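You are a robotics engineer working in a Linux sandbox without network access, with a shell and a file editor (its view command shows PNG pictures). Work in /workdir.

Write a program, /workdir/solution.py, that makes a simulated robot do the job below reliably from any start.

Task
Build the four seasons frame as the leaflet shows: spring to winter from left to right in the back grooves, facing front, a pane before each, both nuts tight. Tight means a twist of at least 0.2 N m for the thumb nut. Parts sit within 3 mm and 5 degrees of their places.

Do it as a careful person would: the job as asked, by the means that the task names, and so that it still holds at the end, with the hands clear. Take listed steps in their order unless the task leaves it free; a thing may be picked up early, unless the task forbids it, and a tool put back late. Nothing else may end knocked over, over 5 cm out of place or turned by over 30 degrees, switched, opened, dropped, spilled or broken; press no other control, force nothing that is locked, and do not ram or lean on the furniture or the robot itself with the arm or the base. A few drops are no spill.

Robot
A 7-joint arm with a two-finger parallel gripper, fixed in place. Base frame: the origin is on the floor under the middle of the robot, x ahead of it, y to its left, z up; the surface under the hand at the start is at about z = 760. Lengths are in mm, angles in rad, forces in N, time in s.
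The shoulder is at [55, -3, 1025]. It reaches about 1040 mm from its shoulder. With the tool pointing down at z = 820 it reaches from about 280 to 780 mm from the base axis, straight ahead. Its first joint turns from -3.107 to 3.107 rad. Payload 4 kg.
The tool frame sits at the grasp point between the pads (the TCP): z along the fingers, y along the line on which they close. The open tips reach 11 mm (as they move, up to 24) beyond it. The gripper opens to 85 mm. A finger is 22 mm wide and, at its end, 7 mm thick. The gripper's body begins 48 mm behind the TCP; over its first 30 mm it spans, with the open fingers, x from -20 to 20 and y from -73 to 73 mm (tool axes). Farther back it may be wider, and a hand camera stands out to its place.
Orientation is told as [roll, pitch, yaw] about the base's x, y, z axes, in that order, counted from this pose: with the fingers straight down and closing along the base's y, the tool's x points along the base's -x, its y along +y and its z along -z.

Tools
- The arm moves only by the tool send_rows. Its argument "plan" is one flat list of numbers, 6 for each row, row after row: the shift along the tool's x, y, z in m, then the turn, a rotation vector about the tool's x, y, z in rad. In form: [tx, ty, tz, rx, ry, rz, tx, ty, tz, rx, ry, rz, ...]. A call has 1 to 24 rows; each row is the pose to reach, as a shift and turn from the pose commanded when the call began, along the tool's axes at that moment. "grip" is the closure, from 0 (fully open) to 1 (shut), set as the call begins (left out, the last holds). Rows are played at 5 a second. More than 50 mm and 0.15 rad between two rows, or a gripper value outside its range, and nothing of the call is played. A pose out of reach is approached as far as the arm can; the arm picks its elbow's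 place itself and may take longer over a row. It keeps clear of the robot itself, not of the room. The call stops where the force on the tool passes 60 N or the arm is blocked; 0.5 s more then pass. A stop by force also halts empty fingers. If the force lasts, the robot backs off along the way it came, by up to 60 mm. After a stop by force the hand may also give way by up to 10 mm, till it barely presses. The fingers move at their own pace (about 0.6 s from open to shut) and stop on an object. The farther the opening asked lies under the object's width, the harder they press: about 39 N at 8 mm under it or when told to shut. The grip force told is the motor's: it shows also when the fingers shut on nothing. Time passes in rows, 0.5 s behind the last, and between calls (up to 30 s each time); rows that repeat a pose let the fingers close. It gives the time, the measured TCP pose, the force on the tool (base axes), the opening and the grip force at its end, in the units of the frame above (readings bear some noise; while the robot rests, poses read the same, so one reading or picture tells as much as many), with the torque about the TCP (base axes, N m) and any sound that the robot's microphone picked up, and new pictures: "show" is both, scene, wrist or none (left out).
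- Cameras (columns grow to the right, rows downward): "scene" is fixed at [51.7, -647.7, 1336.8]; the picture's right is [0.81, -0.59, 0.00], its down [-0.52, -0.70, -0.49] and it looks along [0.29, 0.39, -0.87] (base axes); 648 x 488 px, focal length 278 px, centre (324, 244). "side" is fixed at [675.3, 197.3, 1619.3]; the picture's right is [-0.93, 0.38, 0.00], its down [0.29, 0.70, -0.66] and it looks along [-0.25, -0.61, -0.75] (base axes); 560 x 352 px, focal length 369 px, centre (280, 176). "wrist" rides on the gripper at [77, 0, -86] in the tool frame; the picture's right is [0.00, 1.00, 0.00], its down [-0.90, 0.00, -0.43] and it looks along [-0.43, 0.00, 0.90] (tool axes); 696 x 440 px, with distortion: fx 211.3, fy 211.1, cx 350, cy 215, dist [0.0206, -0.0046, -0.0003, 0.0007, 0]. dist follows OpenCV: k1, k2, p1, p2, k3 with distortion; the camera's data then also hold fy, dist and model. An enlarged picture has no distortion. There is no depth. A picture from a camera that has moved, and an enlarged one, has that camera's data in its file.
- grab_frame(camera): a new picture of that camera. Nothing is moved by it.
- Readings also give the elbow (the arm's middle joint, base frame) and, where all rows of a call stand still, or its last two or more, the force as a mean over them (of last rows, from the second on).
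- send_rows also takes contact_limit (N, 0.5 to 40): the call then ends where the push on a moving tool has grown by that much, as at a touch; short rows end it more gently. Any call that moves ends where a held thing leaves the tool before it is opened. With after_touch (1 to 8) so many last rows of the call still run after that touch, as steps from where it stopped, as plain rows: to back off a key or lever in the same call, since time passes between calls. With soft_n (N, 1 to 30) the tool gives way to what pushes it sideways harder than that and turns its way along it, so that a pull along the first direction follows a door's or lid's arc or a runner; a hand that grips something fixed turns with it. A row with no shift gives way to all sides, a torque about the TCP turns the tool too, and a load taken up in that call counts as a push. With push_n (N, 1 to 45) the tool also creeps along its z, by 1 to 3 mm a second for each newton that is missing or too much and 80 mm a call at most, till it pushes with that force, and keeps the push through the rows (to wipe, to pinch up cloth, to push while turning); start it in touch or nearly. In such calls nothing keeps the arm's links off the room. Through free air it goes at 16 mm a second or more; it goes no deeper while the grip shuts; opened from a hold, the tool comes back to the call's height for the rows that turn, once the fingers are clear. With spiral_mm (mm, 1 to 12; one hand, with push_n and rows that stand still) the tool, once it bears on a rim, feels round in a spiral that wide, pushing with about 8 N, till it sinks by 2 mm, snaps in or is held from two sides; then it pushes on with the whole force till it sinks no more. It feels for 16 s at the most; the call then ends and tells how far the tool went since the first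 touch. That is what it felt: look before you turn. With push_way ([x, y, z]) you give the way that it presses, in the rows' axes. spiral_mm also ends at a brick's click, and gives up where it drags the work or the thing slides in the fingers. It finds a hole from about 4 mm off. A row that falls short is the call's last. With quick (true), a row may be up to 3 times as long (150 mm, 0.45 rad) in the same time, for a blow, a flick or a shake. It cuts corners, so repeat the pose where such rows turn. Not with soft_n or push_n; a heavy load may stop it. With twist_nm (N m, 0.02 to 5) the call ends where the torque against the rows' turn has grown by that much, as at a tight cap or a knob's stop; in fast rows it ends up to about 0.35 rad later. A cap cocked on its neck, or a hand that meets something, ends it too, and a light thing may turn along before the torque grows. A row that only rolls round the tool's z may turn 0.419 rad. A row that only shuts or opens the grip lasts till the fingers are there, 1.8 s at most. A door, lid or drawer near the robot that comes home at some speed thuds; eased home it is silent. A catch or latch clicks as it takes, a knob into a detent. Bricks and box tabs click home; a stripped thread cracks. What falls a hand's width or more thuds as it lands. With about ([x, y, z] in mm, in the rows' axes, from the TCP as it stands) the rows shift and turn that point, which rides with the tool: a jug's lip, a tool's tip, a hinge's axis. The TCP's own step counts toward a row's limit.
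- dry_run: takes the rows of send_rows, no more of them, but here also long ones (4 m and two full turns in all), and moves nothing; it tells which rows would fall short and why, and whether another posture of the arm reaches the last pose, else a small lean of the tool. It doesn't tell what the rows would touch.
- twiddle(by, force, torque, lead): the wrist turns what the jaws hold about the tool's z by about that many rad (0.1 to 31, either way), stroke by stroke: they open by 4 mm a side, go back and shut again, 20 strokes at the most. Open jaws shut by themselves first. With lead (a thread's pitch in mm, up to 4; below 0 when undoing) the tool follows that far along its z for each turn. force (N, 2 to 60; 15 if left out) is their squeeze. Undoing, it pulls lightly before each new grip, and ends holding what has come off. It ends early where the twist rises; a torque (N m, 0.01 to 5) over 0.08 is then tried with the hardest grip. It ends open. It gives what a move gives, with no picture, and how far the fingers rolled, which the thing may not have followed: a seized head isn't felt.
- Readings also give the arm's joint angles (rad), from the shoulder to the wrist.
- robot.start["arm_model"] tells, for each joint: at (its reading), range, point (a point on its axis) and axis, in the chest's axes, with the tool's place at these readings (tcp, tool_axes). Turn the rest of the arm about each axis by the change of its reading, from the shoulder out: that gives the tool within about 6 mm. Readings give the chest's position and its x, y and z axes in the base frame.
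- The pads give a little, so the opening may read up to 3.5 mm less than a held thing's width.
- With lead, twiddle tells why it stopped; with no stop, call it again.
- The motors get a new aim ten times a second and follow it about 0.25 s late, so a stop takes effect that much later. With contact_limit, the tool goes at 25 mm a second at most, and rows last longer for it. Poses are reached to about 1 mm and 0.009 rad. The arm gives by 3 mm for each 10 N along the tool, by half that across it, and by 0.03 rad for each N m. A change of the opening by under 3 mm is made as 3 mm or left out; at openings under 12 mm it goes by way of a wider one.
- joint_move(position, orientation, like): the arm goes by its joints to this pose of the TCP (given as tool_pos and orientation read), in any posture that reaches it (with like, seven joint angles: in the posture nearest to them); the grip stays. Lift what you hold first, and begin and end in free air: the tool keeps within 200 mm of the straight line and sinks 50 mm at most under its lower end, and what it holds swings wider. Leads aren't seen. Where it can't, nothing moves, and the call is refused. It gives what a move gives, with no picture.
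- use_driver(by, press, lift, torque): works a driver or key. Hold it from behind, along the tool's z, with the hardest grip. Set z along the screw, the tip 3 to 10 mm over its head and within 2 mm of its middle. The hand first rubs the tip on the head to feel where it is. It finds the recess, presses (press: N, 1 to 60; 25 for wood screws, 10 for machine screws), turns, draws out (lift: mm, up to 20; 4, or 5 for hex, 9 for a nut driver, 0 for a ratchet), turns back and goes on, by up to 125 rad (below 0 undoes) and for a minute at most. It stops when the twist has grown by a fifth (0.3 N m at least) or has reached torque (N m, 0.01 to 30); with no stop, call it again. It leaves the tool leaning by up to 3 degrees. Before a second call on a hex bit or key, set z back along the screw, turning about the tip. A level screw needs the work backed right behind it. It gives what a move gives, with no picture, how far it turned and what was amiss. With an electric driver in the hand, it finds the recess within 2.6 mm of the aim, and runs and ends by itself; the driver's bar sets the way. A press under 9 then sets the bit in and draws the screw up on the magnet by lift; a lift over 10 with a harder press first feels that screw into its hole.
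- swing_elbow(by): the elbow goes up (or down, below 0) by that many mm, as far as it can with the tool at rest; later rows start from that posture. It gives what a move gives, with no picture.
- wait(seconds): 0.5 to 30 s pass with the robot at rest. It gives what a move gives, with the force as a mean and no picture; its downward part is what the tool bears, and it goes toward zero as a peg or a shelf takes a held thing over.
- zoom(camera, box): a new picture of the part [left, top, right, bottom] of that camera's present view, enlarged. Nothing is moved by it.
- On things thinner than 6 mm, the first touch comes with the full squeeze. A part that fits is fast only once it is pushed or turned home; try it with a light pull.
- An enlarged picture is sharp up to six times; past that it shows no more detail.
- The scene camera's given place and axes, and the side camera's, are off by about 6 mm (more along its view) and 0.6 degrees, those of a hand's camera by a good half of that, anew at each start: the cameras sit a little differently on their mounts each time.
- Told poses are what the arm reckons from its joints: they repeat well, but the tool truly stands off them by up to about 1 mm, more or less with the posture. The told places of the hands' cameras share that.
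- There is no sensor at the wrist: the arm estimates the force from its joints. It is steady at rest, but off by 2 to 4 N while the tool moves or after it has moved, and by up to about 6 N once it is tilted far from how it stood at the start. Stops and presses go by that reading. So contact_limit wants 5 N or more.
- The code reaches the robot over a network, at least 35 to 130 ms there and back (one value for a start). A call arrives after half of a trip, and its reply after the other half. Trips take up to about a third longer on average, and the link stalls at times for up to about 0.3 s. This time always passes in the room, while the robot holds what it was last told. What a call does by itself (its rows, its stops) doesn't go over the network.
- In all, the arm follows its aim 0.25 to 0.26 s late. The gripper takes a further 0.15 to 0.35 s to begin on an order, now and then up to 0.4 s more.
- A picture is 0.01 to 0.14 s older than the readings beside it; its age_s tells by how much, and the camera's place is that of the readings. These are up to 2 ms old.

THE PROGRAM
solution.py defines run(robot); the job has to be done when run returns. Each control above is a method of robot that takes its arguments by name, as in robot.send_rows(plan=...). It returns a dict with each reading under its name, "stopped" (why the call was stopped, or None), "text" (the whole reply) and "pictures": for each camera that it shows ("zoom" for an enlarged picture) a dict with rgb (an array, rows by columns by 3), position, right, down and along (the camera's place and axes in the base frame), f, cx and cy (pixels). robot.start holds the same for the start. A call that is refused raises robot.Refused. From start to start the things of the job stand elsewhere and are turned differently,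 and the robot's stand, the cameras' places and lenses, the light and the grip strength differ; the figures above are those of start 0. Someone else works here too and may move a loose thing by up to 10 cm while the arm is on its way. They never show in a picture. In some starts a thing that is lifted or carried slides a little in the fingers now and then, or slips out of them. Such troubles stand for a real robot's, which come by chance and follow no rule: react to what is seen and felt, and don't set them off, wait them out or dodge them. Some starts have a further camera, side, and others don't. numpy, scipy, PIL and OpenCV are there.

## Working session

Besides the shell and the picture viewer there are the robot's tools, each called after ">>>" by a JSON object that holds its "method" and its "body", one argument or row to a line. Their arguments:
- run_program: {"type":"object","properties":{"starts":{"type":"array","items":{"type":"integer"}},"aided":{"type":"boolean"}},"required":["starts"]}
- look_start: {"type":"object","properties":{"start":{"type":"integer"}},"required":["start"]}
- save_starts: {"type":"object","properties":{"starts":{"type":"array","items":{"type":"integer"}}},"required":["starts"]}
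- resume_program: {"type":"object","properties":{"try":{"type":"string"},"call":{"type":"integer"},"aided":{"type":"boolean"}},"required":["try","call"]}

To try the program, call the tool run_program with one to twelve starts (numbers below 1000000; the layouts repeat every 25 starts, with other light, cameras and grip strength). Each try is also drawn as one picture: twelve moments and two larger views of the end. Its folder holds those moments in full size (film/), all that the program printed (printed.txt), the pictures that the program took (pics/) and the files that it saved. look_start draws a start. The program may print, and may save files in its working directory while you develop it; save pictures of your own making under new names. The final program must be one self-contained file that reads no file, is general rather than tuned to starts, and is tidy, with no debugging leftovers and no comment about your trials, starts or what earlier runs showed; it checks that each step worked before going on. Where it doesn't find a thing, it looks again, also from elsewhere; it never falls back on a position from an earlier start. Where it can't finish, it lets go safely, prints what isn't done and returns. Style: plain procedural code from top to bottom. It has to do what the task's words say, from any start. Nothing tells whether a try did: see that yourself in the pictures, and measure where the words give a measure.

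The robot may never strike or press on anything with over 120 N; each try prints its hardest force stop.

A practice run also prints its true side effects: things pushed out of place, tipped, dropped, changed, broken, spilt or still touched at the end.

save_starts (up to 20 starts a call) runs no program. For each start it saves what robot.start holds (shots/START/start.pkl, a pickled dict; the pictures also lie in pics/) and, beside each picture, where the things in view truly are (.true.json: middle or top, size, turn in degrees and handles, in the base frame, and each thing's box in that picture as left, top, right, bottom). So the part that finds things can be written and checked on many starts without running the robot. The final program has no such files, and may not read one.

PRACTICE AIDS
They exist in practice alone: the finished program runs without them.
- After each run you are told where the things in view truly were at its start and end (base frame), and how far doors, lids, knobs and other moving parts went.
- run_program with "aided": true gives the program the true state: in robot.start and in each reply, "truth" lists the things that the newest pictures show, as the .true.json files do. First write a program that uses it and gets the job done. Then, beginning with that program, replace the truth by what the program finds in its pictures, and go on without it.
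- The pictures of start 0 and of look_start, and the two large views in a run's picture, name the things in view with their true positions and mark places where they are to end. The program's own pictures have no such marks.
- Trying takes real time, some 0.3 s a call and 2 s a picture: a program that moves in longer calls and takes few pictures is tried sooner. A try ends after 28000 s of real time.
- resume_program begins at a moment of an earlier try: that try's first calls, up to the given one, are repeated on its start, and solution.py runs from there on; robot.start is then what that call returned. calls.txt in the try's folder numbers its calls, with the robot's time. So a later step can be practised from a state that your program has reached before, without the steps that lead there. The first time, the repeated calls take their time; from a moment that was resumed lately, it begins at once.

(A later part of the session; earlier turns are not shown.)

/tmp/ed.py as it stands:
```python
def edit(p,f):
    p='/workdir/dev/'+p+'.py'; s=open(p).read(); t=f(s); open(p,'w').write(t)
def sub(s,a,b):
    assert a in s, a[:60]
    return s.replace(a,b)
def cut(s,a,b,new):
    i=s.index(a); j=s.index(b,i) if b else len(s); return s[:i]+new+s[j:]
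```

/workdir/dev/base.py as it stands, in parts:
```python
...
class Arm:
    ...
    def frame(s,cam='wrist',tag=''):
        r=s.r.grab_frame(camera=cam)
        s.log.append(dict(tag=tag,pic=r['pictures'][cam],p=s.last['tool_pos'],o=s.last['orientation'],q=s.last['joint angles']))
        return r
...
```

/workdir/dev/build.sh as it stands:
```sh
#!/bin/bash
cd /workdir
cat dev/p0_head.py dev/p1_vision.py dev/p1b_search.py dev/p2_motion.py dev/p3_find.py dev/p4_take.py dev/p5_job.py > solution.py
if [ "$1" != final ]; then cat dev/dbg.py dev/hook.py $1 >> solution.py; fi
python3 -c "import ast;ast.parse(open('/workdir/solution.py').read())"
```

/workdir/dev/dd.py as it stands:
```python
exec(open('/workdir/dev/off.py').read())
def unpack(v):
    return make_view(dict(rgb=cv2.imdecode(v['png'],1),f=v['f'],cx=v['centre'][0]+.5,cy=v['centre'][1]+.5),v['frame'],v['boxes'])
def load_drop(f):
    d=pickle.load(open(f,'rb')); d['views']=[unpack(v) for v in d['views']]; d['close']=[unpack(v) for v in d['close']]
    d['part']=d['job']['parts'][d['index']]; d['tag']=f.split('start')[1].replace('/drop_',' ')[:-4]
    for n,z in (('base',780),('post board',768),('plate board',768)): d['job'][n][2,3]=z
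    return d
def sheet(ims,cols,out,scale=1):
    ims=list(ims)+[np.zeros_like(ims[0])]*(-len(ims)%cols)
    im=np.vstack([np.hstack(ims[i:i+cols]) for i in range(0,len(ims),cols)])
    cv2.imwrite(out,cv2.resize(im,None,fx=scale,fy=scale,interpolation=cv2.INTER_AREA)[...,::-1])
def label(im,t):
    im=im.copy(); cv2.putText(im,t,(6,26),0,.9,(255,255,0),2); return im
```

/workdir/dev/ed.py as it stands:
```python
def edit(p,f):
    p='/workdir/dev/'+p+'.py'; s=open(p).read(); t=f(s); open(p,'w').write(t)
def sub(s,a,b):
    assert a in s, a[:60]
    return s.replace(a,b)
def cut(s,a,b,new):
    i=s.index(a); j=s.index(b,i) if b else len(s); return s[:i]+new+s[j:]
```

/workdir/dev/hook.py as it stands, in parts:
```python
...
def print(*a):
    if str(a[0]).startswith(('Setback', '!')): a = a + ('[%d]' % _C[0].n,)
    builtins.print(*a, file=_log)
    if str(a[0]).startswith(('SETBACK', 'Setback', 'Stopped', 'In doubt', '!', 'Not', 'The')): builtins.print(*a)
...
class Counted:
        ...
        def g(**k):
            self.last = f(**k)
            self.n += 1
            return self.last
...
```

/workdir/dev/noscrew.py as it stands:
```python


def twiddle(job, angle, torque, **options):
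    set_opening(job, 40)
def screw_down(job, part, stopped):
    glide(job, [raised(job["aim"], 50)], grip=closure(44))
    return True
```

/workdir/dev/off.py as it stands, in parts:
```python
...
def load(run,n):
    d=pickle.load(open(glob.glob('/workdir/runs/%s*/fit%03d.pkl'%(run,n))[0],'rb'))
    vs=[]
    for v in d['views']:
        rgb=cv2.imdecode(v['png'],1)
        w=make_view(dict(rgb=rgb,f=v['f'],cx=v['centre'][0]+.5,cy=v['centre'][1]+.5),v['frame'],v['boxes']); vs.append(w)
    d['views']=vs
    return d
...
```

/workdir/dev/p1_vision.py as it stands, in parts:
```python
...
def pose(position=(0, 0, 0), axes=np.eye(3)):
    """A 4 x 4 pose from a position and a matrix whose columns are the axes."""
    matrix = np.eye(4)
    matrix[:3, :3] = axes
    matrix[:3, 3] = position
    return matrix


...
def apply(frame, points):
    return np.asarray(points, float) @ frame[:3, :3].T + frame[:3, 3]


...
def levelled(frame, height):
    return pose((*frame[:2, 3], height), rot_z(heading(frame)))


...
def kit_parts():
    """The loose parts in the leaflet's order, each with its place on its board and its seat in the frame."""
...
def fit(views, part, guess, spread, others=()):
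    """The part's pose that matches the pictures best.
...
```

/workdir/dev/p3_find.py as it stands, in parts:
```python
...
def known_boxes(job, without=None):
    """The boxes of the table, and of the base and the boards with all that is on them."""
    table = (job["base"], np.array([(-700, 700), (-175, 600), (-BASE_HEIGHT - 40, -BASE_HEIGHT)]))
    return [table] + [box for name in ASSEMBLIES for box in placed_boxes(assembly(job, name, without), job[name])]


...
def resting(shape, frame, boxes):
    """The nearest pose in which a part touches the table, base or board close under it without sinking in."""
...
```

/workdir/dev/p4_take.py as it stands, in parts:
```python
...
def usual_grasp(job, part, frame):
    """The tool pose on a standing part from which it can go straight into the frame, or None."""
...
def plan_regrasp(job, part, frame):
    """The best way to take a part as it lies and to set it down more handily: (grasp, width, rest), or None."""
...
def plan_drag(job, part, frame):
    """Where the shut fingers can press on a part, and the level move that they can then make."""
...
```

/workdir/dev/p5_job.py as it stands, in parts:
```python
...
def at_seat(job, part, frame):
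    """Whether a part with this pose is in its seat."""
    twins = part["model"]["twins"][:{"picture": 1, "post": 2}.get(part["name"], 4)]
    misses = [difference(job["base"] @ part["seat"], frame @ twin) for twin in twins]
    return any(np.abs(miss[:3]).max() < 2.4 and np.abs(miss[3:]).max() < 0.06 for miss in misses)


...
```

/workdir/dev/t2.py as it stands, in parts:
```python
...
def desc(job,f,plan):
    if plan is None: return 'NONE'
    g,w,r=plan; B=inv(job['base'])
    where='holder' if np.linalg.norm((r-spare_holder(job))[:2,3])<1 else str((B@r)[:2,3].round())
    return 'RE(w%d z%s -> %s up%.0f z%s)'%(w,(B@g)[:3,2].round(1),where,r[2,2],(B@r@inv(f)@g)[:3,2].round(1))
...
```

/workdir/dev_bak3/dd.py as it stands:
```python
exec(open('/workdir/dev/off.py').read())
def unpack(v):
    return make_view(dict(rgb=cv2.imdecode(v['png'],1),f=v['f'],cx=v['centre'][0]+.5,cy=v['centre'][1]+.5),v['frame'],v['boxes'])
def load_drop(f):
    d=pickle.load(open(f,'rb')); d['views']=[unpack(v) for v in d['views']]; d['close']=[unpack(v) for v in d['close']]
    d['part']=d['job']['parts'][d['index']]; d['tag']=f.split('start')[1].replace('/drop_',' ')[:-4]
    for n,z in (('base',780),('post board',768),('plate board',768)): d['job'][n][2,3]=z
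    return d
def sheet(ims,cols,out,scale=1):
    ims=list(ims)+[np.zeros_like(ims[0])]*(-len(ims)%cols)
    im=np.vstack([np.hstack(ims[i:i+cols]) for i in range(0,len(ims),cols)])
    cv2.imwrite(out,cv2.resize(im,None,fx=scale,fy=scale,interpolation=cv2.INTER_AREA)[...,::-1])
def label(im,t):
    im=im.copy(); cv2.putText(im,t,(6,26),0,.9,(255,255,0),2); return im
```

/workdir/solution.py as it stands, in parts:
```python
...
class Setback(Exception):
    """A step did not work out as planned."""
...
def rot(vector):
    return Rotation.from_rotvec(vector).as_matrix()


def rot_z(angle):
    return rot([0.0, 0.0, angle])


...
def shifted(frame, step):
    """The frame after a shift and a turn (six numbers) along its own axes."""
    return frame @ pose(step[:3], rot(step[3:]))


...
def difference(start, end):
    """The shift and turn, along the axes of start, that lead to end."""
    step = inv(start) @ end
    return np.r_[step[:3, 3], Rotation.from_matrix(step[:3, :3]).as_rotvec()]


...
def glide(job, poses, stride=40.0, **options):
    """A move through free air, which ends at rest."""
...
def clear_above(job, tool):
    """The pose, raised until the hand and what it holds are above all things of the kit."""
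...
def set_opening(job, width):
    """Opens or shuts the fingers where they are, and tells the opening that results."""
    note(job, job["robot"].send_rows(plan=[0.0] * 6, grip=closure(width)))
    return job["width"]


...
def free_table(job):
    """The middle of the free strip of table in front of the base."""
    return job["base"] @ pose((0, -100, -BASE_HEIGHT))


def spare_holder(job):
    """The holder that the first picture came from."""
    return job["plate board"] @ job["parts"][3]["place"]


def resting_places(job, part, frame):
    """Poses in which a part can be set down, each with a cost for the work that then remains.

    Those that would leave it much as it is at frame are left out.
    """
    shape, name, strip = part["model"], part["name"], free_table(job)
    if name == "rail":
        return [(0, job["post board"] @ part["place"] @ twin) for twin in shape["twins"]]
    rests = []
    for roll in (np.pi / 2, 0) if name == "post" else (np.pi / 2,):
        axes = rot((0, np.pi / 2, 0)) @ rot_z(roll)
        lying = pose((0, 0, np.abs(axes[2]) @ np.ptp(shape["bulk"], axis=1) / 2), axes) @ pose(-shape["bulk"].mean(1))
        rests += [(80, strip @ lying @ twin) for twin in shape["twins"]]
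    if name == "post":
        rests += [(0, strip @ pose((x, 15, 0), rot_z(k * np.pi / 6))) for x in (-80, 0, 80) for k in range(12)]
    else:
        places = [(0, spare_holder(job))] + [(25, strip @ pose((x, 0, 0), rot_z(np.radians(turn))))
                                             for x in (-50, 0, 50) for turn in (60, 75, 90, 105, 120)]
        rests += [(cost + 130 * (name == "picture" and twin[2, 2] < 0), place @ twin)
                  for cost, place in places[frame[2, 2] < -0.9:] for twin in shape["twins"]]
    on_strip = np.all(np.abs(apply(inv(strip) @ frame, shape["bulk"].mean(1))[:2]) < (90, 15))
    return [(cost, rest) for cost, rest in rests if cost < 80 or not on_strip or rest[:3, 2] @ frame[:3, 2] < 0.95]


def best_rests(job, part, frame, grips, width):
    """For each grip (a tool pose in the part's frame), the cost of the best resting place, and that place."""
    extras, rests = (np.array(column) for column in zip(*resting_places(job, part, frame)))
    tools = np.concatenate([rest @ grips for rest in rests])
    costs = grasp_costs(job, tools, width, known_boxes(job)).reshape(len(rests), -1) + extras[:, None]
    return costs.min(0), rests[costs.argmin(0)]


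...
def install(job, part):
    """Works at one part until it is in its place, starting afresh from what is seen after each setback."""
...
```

```bash
cd /workdir; cat > dev/t7.py <<'EOF'
exec(open('/workdir/dev/t2.py').read())
import re,os
def cases(run):
    for d in sorted(glob.glob('/workdir/runs/%s*'%run)):
        L=open(d+'/log.txt').read().split('\n'); last=None; pend=[]; seen=[]
        for l in L:
            m=re.match(r'\s+fit(\d+) ',l)
            if m: last=int(m[1])
            if l.startswith('  # found'): pend.append(last)
            m=re.match(r'== checkpoint call (\d+)',l)
            if m and pend:
                job=pickle.load(open(d+'/state_%s.pkl'%m[1],'rb'))
                f=pickle.load(open(d+'/fit%03d.pkl'%pend[-1],'rb'))['frame']; n=pend[-1]; pend=[]
                part=job['part']
                if part['name']=='nut': continue
                c=apply(f,part['model']['bulk'].mean(1))
                if any(np.linalg.norm(c-s)<4 for s in seen): continue
                seen.append(c)
                for p,k in zip(job['parts'],kit_parts()): p.update(model=k['model'],tried=[],dragged=[])
                part['state']='loose'
                for nme,z in (('base',780),('post board',768),('plate board',768)): job[nme]=levelled(job[nme],z)
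                job['held']=None
                yield d.split('start')[1],n,job,part,f
def story(job,part,f):
    out=[]; B=inv(job['base'])
    for step in range(6):
        if at_seat(job,part,f): return out+['SEAT']
        if part["name"] != "picture":
            f=max([f@t for t in part['model']['twins'][:2 if part['name']=='post' else 4]],key=lambda g:g[2,2])
        if usual_grasp(job,part,f) is not None: return out+['USUAL']
        plan=plan_regrasp(job,part,f)
        if plan is not None:
            out.append(desc(job,f,plan)); f=plan[2]; continue
        try: tool,move=plan_drag(job,part,f)
        except Setback: return out+['STUCK']
        part['dragged'].append(move/np.linalg.norm(move))
        out.append('DRAG(z%s %s)'%((B@tool)[:3,2].round(1),(B[:3,:3]@move)[:2].round()))
        f=pose(move)@f
    return out+['LOOP']
if __name__=='__main__':
  for tag,n,job,part,f in cases(sys.argv[1]):
    t=time.time()
    f=resting(part['model'],f,known_boxes(job)); g=inv(job['base'])@f
    print(tag,n,part['name'],apply(g,part['model']['bulk'].mean(1)).round(),'z',g[:3,2].round(1),'y',g[:3,1].round(1),' '.join(story(job,part,f)),'%.0fs'%(time.time()-t),flush=True)
EOF
timeout 550 python3 dev/t7.py 021
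```

```text
105 56 pane [-221.   27.    4.] z [ 0.2 -0.9  0.3] y [-0.   0.3  0.9] RE(w56 z[-0.   0.2 -1. ] -> [ -50. -100.] up1 z[-0.8  0.4 -0.5]) USUAL 2s
105 81 pane [-243.  -50.   31.] z [-1.  -0.1  0. ] y [ 0.1 -1.   0. ] RE(w3 z[ 0.7  0.  -0.7] -> holder up1 z[ 0.7  0.1 -0.7]) USUAL 3s
105 89 pane [ -1. -90.  23.] z [-0.  0.  1.] y [-0.1  1.  -0. ] USUAL 0s
109 41 picture [-195.  -85.    2.] z [1.  0.1 0. ] y [ 0.  -0.4 -0.9] DRAG(z[ 0.  0. -1.] [100.  -0.]) RE(w3 z[ 0.4  0.8 -0.4] -> holder up-1 z[-0.9 -0.1 -0.5]) RE(w56 z[ 0.  0. -1.] -> [ -50. -100.] up-1 z[ 0.  0. -1.]) RE(w3 z[0.5 0.8 0.3] -> [  50. -100.] up1 z[-0.5  0.8 -0.3]) USUAL 26s
109 95 picture [-225.  -37.   31.] z [ 0. -0. -1.] y [-0.1  1.  -0. ] RE(w3 z[ 0. -0. -1.] -> [ -50. -100.] up-1 z[ 0.  0. -1.]) RE(w3 z[0.5 0.8 0.3] -> [  50. -100.] up1 z[-0.5  0.8 -0.3]) USUAL 9s
109 237 picture [ 77. 103. -18.] z [-1. -0.  0.] y [0. 0. 1.] RE(w56 z[-0. -0. -1.] -> [  50. -100.] up1 z[-1.   0.3 -0. ]) USUAL 1s
109 239 picture [ -0. -88. -18.] z [ 1. -0.  0.] y [-0.  0.  1.] RE(w56 z[ 0. -0. -1.] -> [  50. -100.] up1 z[-1.   0.3 -0. ]) USUAL 1s
109 258 picture [  0. -73. -18.] z [-1.  0.  0.] y [-0.  0. -1.] DRAG(z[ 0.  0. -1.] [ -0. -30.]) RE(w56 z[-0.  0. -1.] -> [  50. -100.] up1 z[-1.   0.3 -0. ]) USUAL 4s
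109 304 pane [ -2. -83.  24.] z [-0. -0.  1.] y [-0.1  1.  -0. ] USUAL 0s
109 326 pane [ -4. -57.  -5.] z [0.1 1.  0.3] y [-0.   0.3 -1. ] RE(w56 z[-0.  0. -1.] -> [ -50. -100.] up1 z[-1.   0.  -0.3]) USUAL 1s
109 329 pane [-311. -116.   31.] z [-0.  0.  1.] y [-0.1  1.  -0. ] USUAL 0s
109 351 pane [   6. -108.  -16.] z [-0.2  1.   0.1] y [-0.   0.1 -1. ] RE(w56 z[ 0.  -0.2 -1. ] -> [  50. -100.] up1 z[-0.9  0.3 -0.3]) USUAL 1s
109 388 rail [203.  -3.   1.] z [-0.2  0.   1. ] y [-0.8  0.6 -0.2] RE(w28 z[ 0.2 -0.  -1. ] -> [373.   8.] up1 z[-0.  0. -1.]) USUAL 1s
109 390 rail [373.   9.   1.] z [ 0. -0.  1.] y [-1.  -0.2  0. ] USUAL 0s
110 51 picture [-191.  -28.   -3.] z [-0.9 -0.1  0.4] y [0.4 0.  0.9] RE(w56 z[ 0.4  0.  -0.9] -> holder up1 z[ 0.   0.7 -0.7]) USUAL 6s
110 54 picture [-249. -111.   31.] z [-0. -0.  1.] y [-0. -1. -0.] USUAL 0s
110 84 pane [-107.   53.   -6.] z [-1.  -0.2  0.1] y [0.  0.3 0.9] DRAG(z[ 0.  0. -1.] [ 0. 60.]) DRAG(z[ 0.  0. -1.] [30. -0.]) DRAG(z[ 0.  0. -1.] [-30.   0.]) DRAG(z[ 0.  0. -1.] [ 26. -15.]) DRAG(z[ 0.  0. -1.] [26. 15.]) DRAG(z[ 0.  0. -1.] [-26. -15.]) LOOP 11s
110 171 rail [350.  30.   0.] z [0.1 0.  1. ] y [ 1.   0.2 -0.1] USUAL 0s
111 30 post [188.  30.  32.] z [ 0. -0. -1.] y [-1.  -0.1 -0. ] RE(w14 z[-0.1  0.7 -0.7] -> [ -58. -100.] up0 z[ 0.7 -0.  -0.7]) RE(w14 z[-0.5  0.  -0.9] -> [-80. -85.] up1 z[-0.9 -0.  -0.5]) USUAL 4s
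111 32 post [ -4. -88.  -8.] z [-1.  0. -0.] y [-0. -1.  0.] RE(w14 z[ 0.5 -0.  -0.9] -> [-80. -85.] up1 z[-0.7  0.4 -0.5]) USUAL 3s
111 34 post [-90. -77.  24.] z [-0. -0. -1.] y [ 0.9 -0.5 -0. ] RE(w14 z[ 0.4  0.6 -0.7] -> [  58. -100.] up-0 z[-0.7  0.  -0.7]) RE(w14 z[ 0.5 -0.  -0.9] -> [-80. -85.] up1 z[-0.7  0.4 -0.5]) USUAL 5s
111 36 post [  1. -88.  -8.] z [-1.  0. -0.] y [-0. -1.  0.] RE(w14 z[ 0.5 -0.  -0.9] -> [-80. -85.] up1 z[-0.7  0.4 -0.5]) USUAL 3s
111 46 post [-142.  -64.   -3.] z [-0.8  0.5  0.1] y [-0.5 -0.8  0.1] RE(w14 z[-0.1 -0.  -1. ] -> [  0. -85.] up1 z[0.9 0.5 0. ]) USUAL 2s
111 48 post [-91. -78.  38.] z [0. 0. 1.] y [-0.9  0.5  0. ] USUAL 0s
111 74 picture [-132.  -54.   -4.] z [ 1.  -0.1 -0. ] y [ 0.   0.3 -1. ] RE(w56 z[ 0.   0.3 -1. ] -> [ -50. -100.] up1 z[-1.   0.3 -0. ]) USUAL 1s
111 77 picture [-215.  -90.   31.] z [ 0. -0.  1.] y [ 0.1 -1.  -0. ] USUAL 0s
111 123 pane [ -6. -87.  23.] z [-0.  0.  1.] y [-0.1  1.  -0. ] USUAL 0s
111 131 pane [-215.  -96.   31.] z [ 0. -0.  1.] y [-0.1  1.   0. ] USUAL 0s
111 154 rail [44. 70. 41.] z [-0.3 -0.3 -0.9] y [ 0.6 -0.8  0. ] RE(w28 z[-0.1 -0.1 -1. ] -> [342.  40.] up1 z[-0.   0.3 -1. ]) USUAL 1s
111 156 rail [344.  39.   1.] z [0.1 0.  1. ] y [-1.  -0.2  0.1] USUAL 0s
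114 25 post [ 49. -27.   7.] z [-1.  -0.1 -0. ] y [-0. -0.  1.] RE(w24 z[ 0.5  0.1 -0.9] -> [ 80. -85.] up1 z[ 0.8  0.4 -0.5]) USUAL 3s
204 56 picture [-17.  76. -18.] z [1.  0.1 0. ] y [ 0.  0. -1.] DRAG(z[ 0.  0. -1.] [ 0. 30.]) RE(w56 z[ 0.  0. -1.] -> [ -50. -100.] up1 z[-1.   0.3 -0. ]) USUAL 3s
204 144 pane [-102.  -62.    8.] z [1.  0.1 0. ] y [-0.1  1.   0. ] RE(w3 z[ 0.7  0.  -0.7] -> holder up-1 z[ 0.7  0.1 -0.7]) USUAL 2s
204 156 pane [ -1. -89.  23.] z [ 0. -0.  1.] y [-0.1  1.   0. ] USUAL 0s
208 43 picture [-61. -27.  43.] z [ 0. -0. -1.] y [ 0. -1.  0.] RE(w56 z[ 0. -0. -1.] -> [ -50. -100.] up-1 z[-0. -0. -1.]) RE(w3 z[0.5 0.8 0.3] -> [   0. -100.] up1 z[-0.5  0.8 -0.3]) USUAL 7s
208 59 picture [  6. -55.  -5.] z [0.  0.9 0.3] y [ 0.   0.3 -0.9] RE(w56 z[-0.   0.1 -1. ] -> [ -50. -100.] up1 z[-1.   0.  -0.3]) USUAL 1s
208 61 picture [  0. -87. -18.] z [1. 0. 0.] y [ 0.  0. -1.] RE(w56 z[ 0.  0. -1.] -> [   0. -100.] up1 z[-1.   0.3 -0. ]) USUAL 1s
218 35 post [240.  61.  45.] z [-0. -0.  1.] y [1.  0.1 0. ] USUAL 0s
218 45 post [234.  53.  45.] z [ 0. -0.  1.] y [ 1.   0.1 -0. ] USUAL 0s
218 71 picture [-218.   -2.    5.] z [-0.  1.  0.] y [-0.  0. -1.] RE(w56 z[ 0.  -0.3 -1. ] -> [ -50. -100.] up1 z[-0.9  0.2 -0.3]) USUAL 2s
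218 111 pane [-270.  -70.    8.] z [-0.4  0.9 -0.1] y [-0.1  0.   1. ] RE(w56 z[ 0.2 -0.2 -0.9] -> [ -50. -100.] up-1 z[-0.9  0.2 -0.3]) USUAL 1s
218 125 pane [-222. -128.   -5.] z [-0.  -1.  -0.3] y [ 0.  -0.3  1. ] RE(w56 z[-0.  -0.5 -0.9] -> [ -50. -100.] up1 z[-0.6  0.4 -0.7]) USUAL 3s
218 128 pane [-313.  -23.   31.] z [-0. -0.  1.] y [0. 1. 0.] USUAL 0s
218 153 rail [376.  -7.  -0.] z [0.1 0.  1. ] y [ 1.   0.  -0.1] USUAL 0s
218 171 rail [210.   0.   1.] z [0.9 0.4 0.1] y [ 0.1  0.  -1. ] DRAG(z[ 0.  0. -1.] [-0. 30.]) DRAG(z[ 0.  0. -1.] [-26. -15.]) DRAG(z[ 0.  0. -1.] [26. 15.]) DRAG(z[ 0.  0. -1.] [-26.  15.]) DRAG(z[ 0.  0. -1.] [ 26. -15.]) DRAG(z[ 0.  0. -1.] [  0. -30.]) LOOP 25s
220 25 post [-32.  15.  57.] z [-0. -0.  1.] y [-1. -0. -0.] USUAL 0s
220 56 picture [-123.  -11.  130.] z [-0.  0.  1.] y [-0. -1.  0.] USUAL 0s
220 76 picture [-36.  14.  43.] z [-0.  0.  1.] y [-0.  1. -0.] DRAG(z[-0.1  0.3 -1. ] [ 0. 60.]) USUAL 3s
220 90 picture [-52.   5.  58.] z [-1.  0.  0.] y [-0. -1. -0.] RE(w3 z[ 0.3 -0.  -1. ] -> holder up1 z[-1.  -0.  -0.3]) USUAL 1s
220 97 picture [-231. -120.  -10.] z [1. 0. 0.] y [-0. -0.  1.] DRAG(z[ 0.  0. -1.] [100.  -0.]) RE(w56 z[-0.5 -0.  -0.9] -> holder up1 z[-0.   0.9 -0.5]) USUAL 9s
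220 171 pane [-173.   -4.   -5.] z [-0.1  1.   0. ] y [-0.5 -0.1 -0.9] DRAG(z[ 0.2  0.3 -1. ] [  -0. -100.]) RE(w3 z[ 0.5  0.8 -0.3] -> holder up-1 z[-0.7 -0.  -0.7]) USUAL 3s
223 30 post [263.  43.   8.] z [ 1.  -0.  -0.3] y [ 0.3 -0.   1. ] RE(w24 z[-0.7  0.  -0.7] -> [-80. -85.] up1 z[ 0.4  0.7 -0.5]) USUAL 3s
223 32 post [-92. -80.  37.] z [0. 0. 1.] y [-0.5 -0.9  0. ] USUAL 0s
223 78 pane [-313.  -18.   33.] z [ 0.1 -0.  -1. ] y [ 0. -1.  0.] USUAL 0s
223 98 pane [-250.  103.    4.] z [0.1 0.9 0.3] y [-0.  -0.3  0.9] RE(w56 z[ 0.   0.1 -1. ] -> holder up1 z[-0.   1.  -0.3]) USUAL 5s
223 101 pane [-213.  -83.   31.] z [-0.  0.  1.] y [ 0. -1.  0.] USUAL 0s
223 116 rail [346.   4.  -0.] z [ 0.1 -0.   1. ] y [ 1.  -0.1 -0.1] USUAL 0s
```

```bash
cd /workdir; python3 - <<'EOF'
exec(open('/workdir/dev/ed.py').read())
def f(s):
    s=cut(s,'''    shape, name, strip = part["model"], part["name"], free_table(job)
''','''def best_rests''','''    shape, name, strip = part["model"], part["name"], free_table(job)
    middle, sizes = shape["bulk"].mean(1), np.ptp(shape["bulk"], axis=1)
    on_strip = np.all(np.abs(apply(inv(strip) @ frame, middle)[:2]) < (90, 15))

    def lying(axes):
        return [(80, strip @ pose((0, 0, np.abs(axes[2]) @ sizes / 2), axes) @ pose(-middle) @ twin)
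                for twin in shape["twins"]]

    if name == "rail":
        rests = [(0, job["post board"] @ part["place"] @ twin) for twin in shape["twins"]]
        return rests if on_strip else rests + lying(rot((np.pi / 2, 0, 0)))
    rests = lying(rot((0, np.pi / 2, 0)) @ rot_z(np.pi / 2))
    if name == "post":
        rests += lying(rot((0, np.pi / 2, 0)))
        rests += [(0, strip @ pose((x, 15, 0), rot_z(k * np.pi / 6))) for x in (-80, 0, 80) for k in range(12)]
    else:
        places = [(25, strip @ pose((x, 0, 0), rot_z(np.radians(turn))))
                  for x in (-50, 0, 50) for turn in (60, 75, 90, 105, 120)]
        if frame[2, 2] > -0.9:
            places.append((0, spare_holder(job)))
        rests += [(cost + 130 * (name == "picture" and twin[2, 2] < 0), place @ twin)
                  for cost, place in places for twin in shape["twins"]]
    return [(cost, rest) for cost, rest in rests if cost < 80 or not on_strip or rest[:3, 2] @ frame[:3, 2] < 0.95]


''')
    return s
edit('p4_take',f)
EOF
cat > dev/drops.py <<'EOF'


# practice only: opens the fingers once on the way with some parts, to exercise the recovery
_travel = travel; _D = {}
def travel(job, goal, **options):
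    if job['held'] is not None:
        if not _D:
            rng = _D['rng'] = np.random.default_rng(int(abs(job['correction'][0, 3]) * 1e6) % 100000)
            _D['which'] = [int(rng.choice(c)) for c, p in (((0, 1, 2), .35), ((3, 4, 5, 6), .6), ((7, 8, 9, 10), .5), ((11,), .25), ((12, 13), .3)) if rng.random() < p]
        index = [p is job['part'] for p in job['parts']].index(True)
        if index in _D['which'] and not job['part'].get('dropped'):
            job['part']['dropped'] = True
            a, b = clear_above(job, job['aim']), clear_above(job, goal)
            share = float(np.clip(_D['rng'].uniform(-0.1, 1.2), 0, 1))
            glide(job, [a, shifted(a, difference(a, b) * share)])
            print('! drop', index, job['part']['name'], '%.1f' % share)
            set_opening(job, job['width'] + 14); set_opening(job, 0)
    return _travel(job, goal, **options)
_fit_part = fit_part
def fit_part(job, part):
    part['n'] = part.get('n', 0) + 1
    if part['n'] > 8 or job['reply']['time'] > 1500: raise SystemExit('gave up on a ' + part['name'])
    return _fit_part(job, part)
def build(job):
    try:
        for part in job["parts"]:
            if part["state"] != "built":
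                install(job, part)
    except SystemExit as e:
        raise Setback(str(e))
EOF
cat dev/noscrew.py dev/drops.py > dev/x_nd.py; dev/build.sh dev/x_nd.py; python3 -m pyflakes solution.py 2>/dev/null | head; timeout 400 python3 dev/t7.py 021_start218 | tail -1
```

```text
218 171 rail [210.   0.   1.] z [0.9 0.4 0.1] y [ 0.1  0.  -1. ] RE(w10 z[ 0.1  0.  -1. ] -> [  0. -95.] up0 z[ 0. -0. -1.]) DRAG(z[ 0.  0. -1.] [15. 26.]) RE(w10 z[ 0. -0. -1.] -> [  0. -95.] up0 z[ 0. -0. -1.]) DRAG(z[ 0.  0. -1.] [-0. 30.]) RE(w10 z[ 0. -0. -1.] -> [  0. -95.] up0 z[ 0. -0. -1.]) DRAG(z[ 0.  0. -1.] [26. 15.]) LOOP 16s
```

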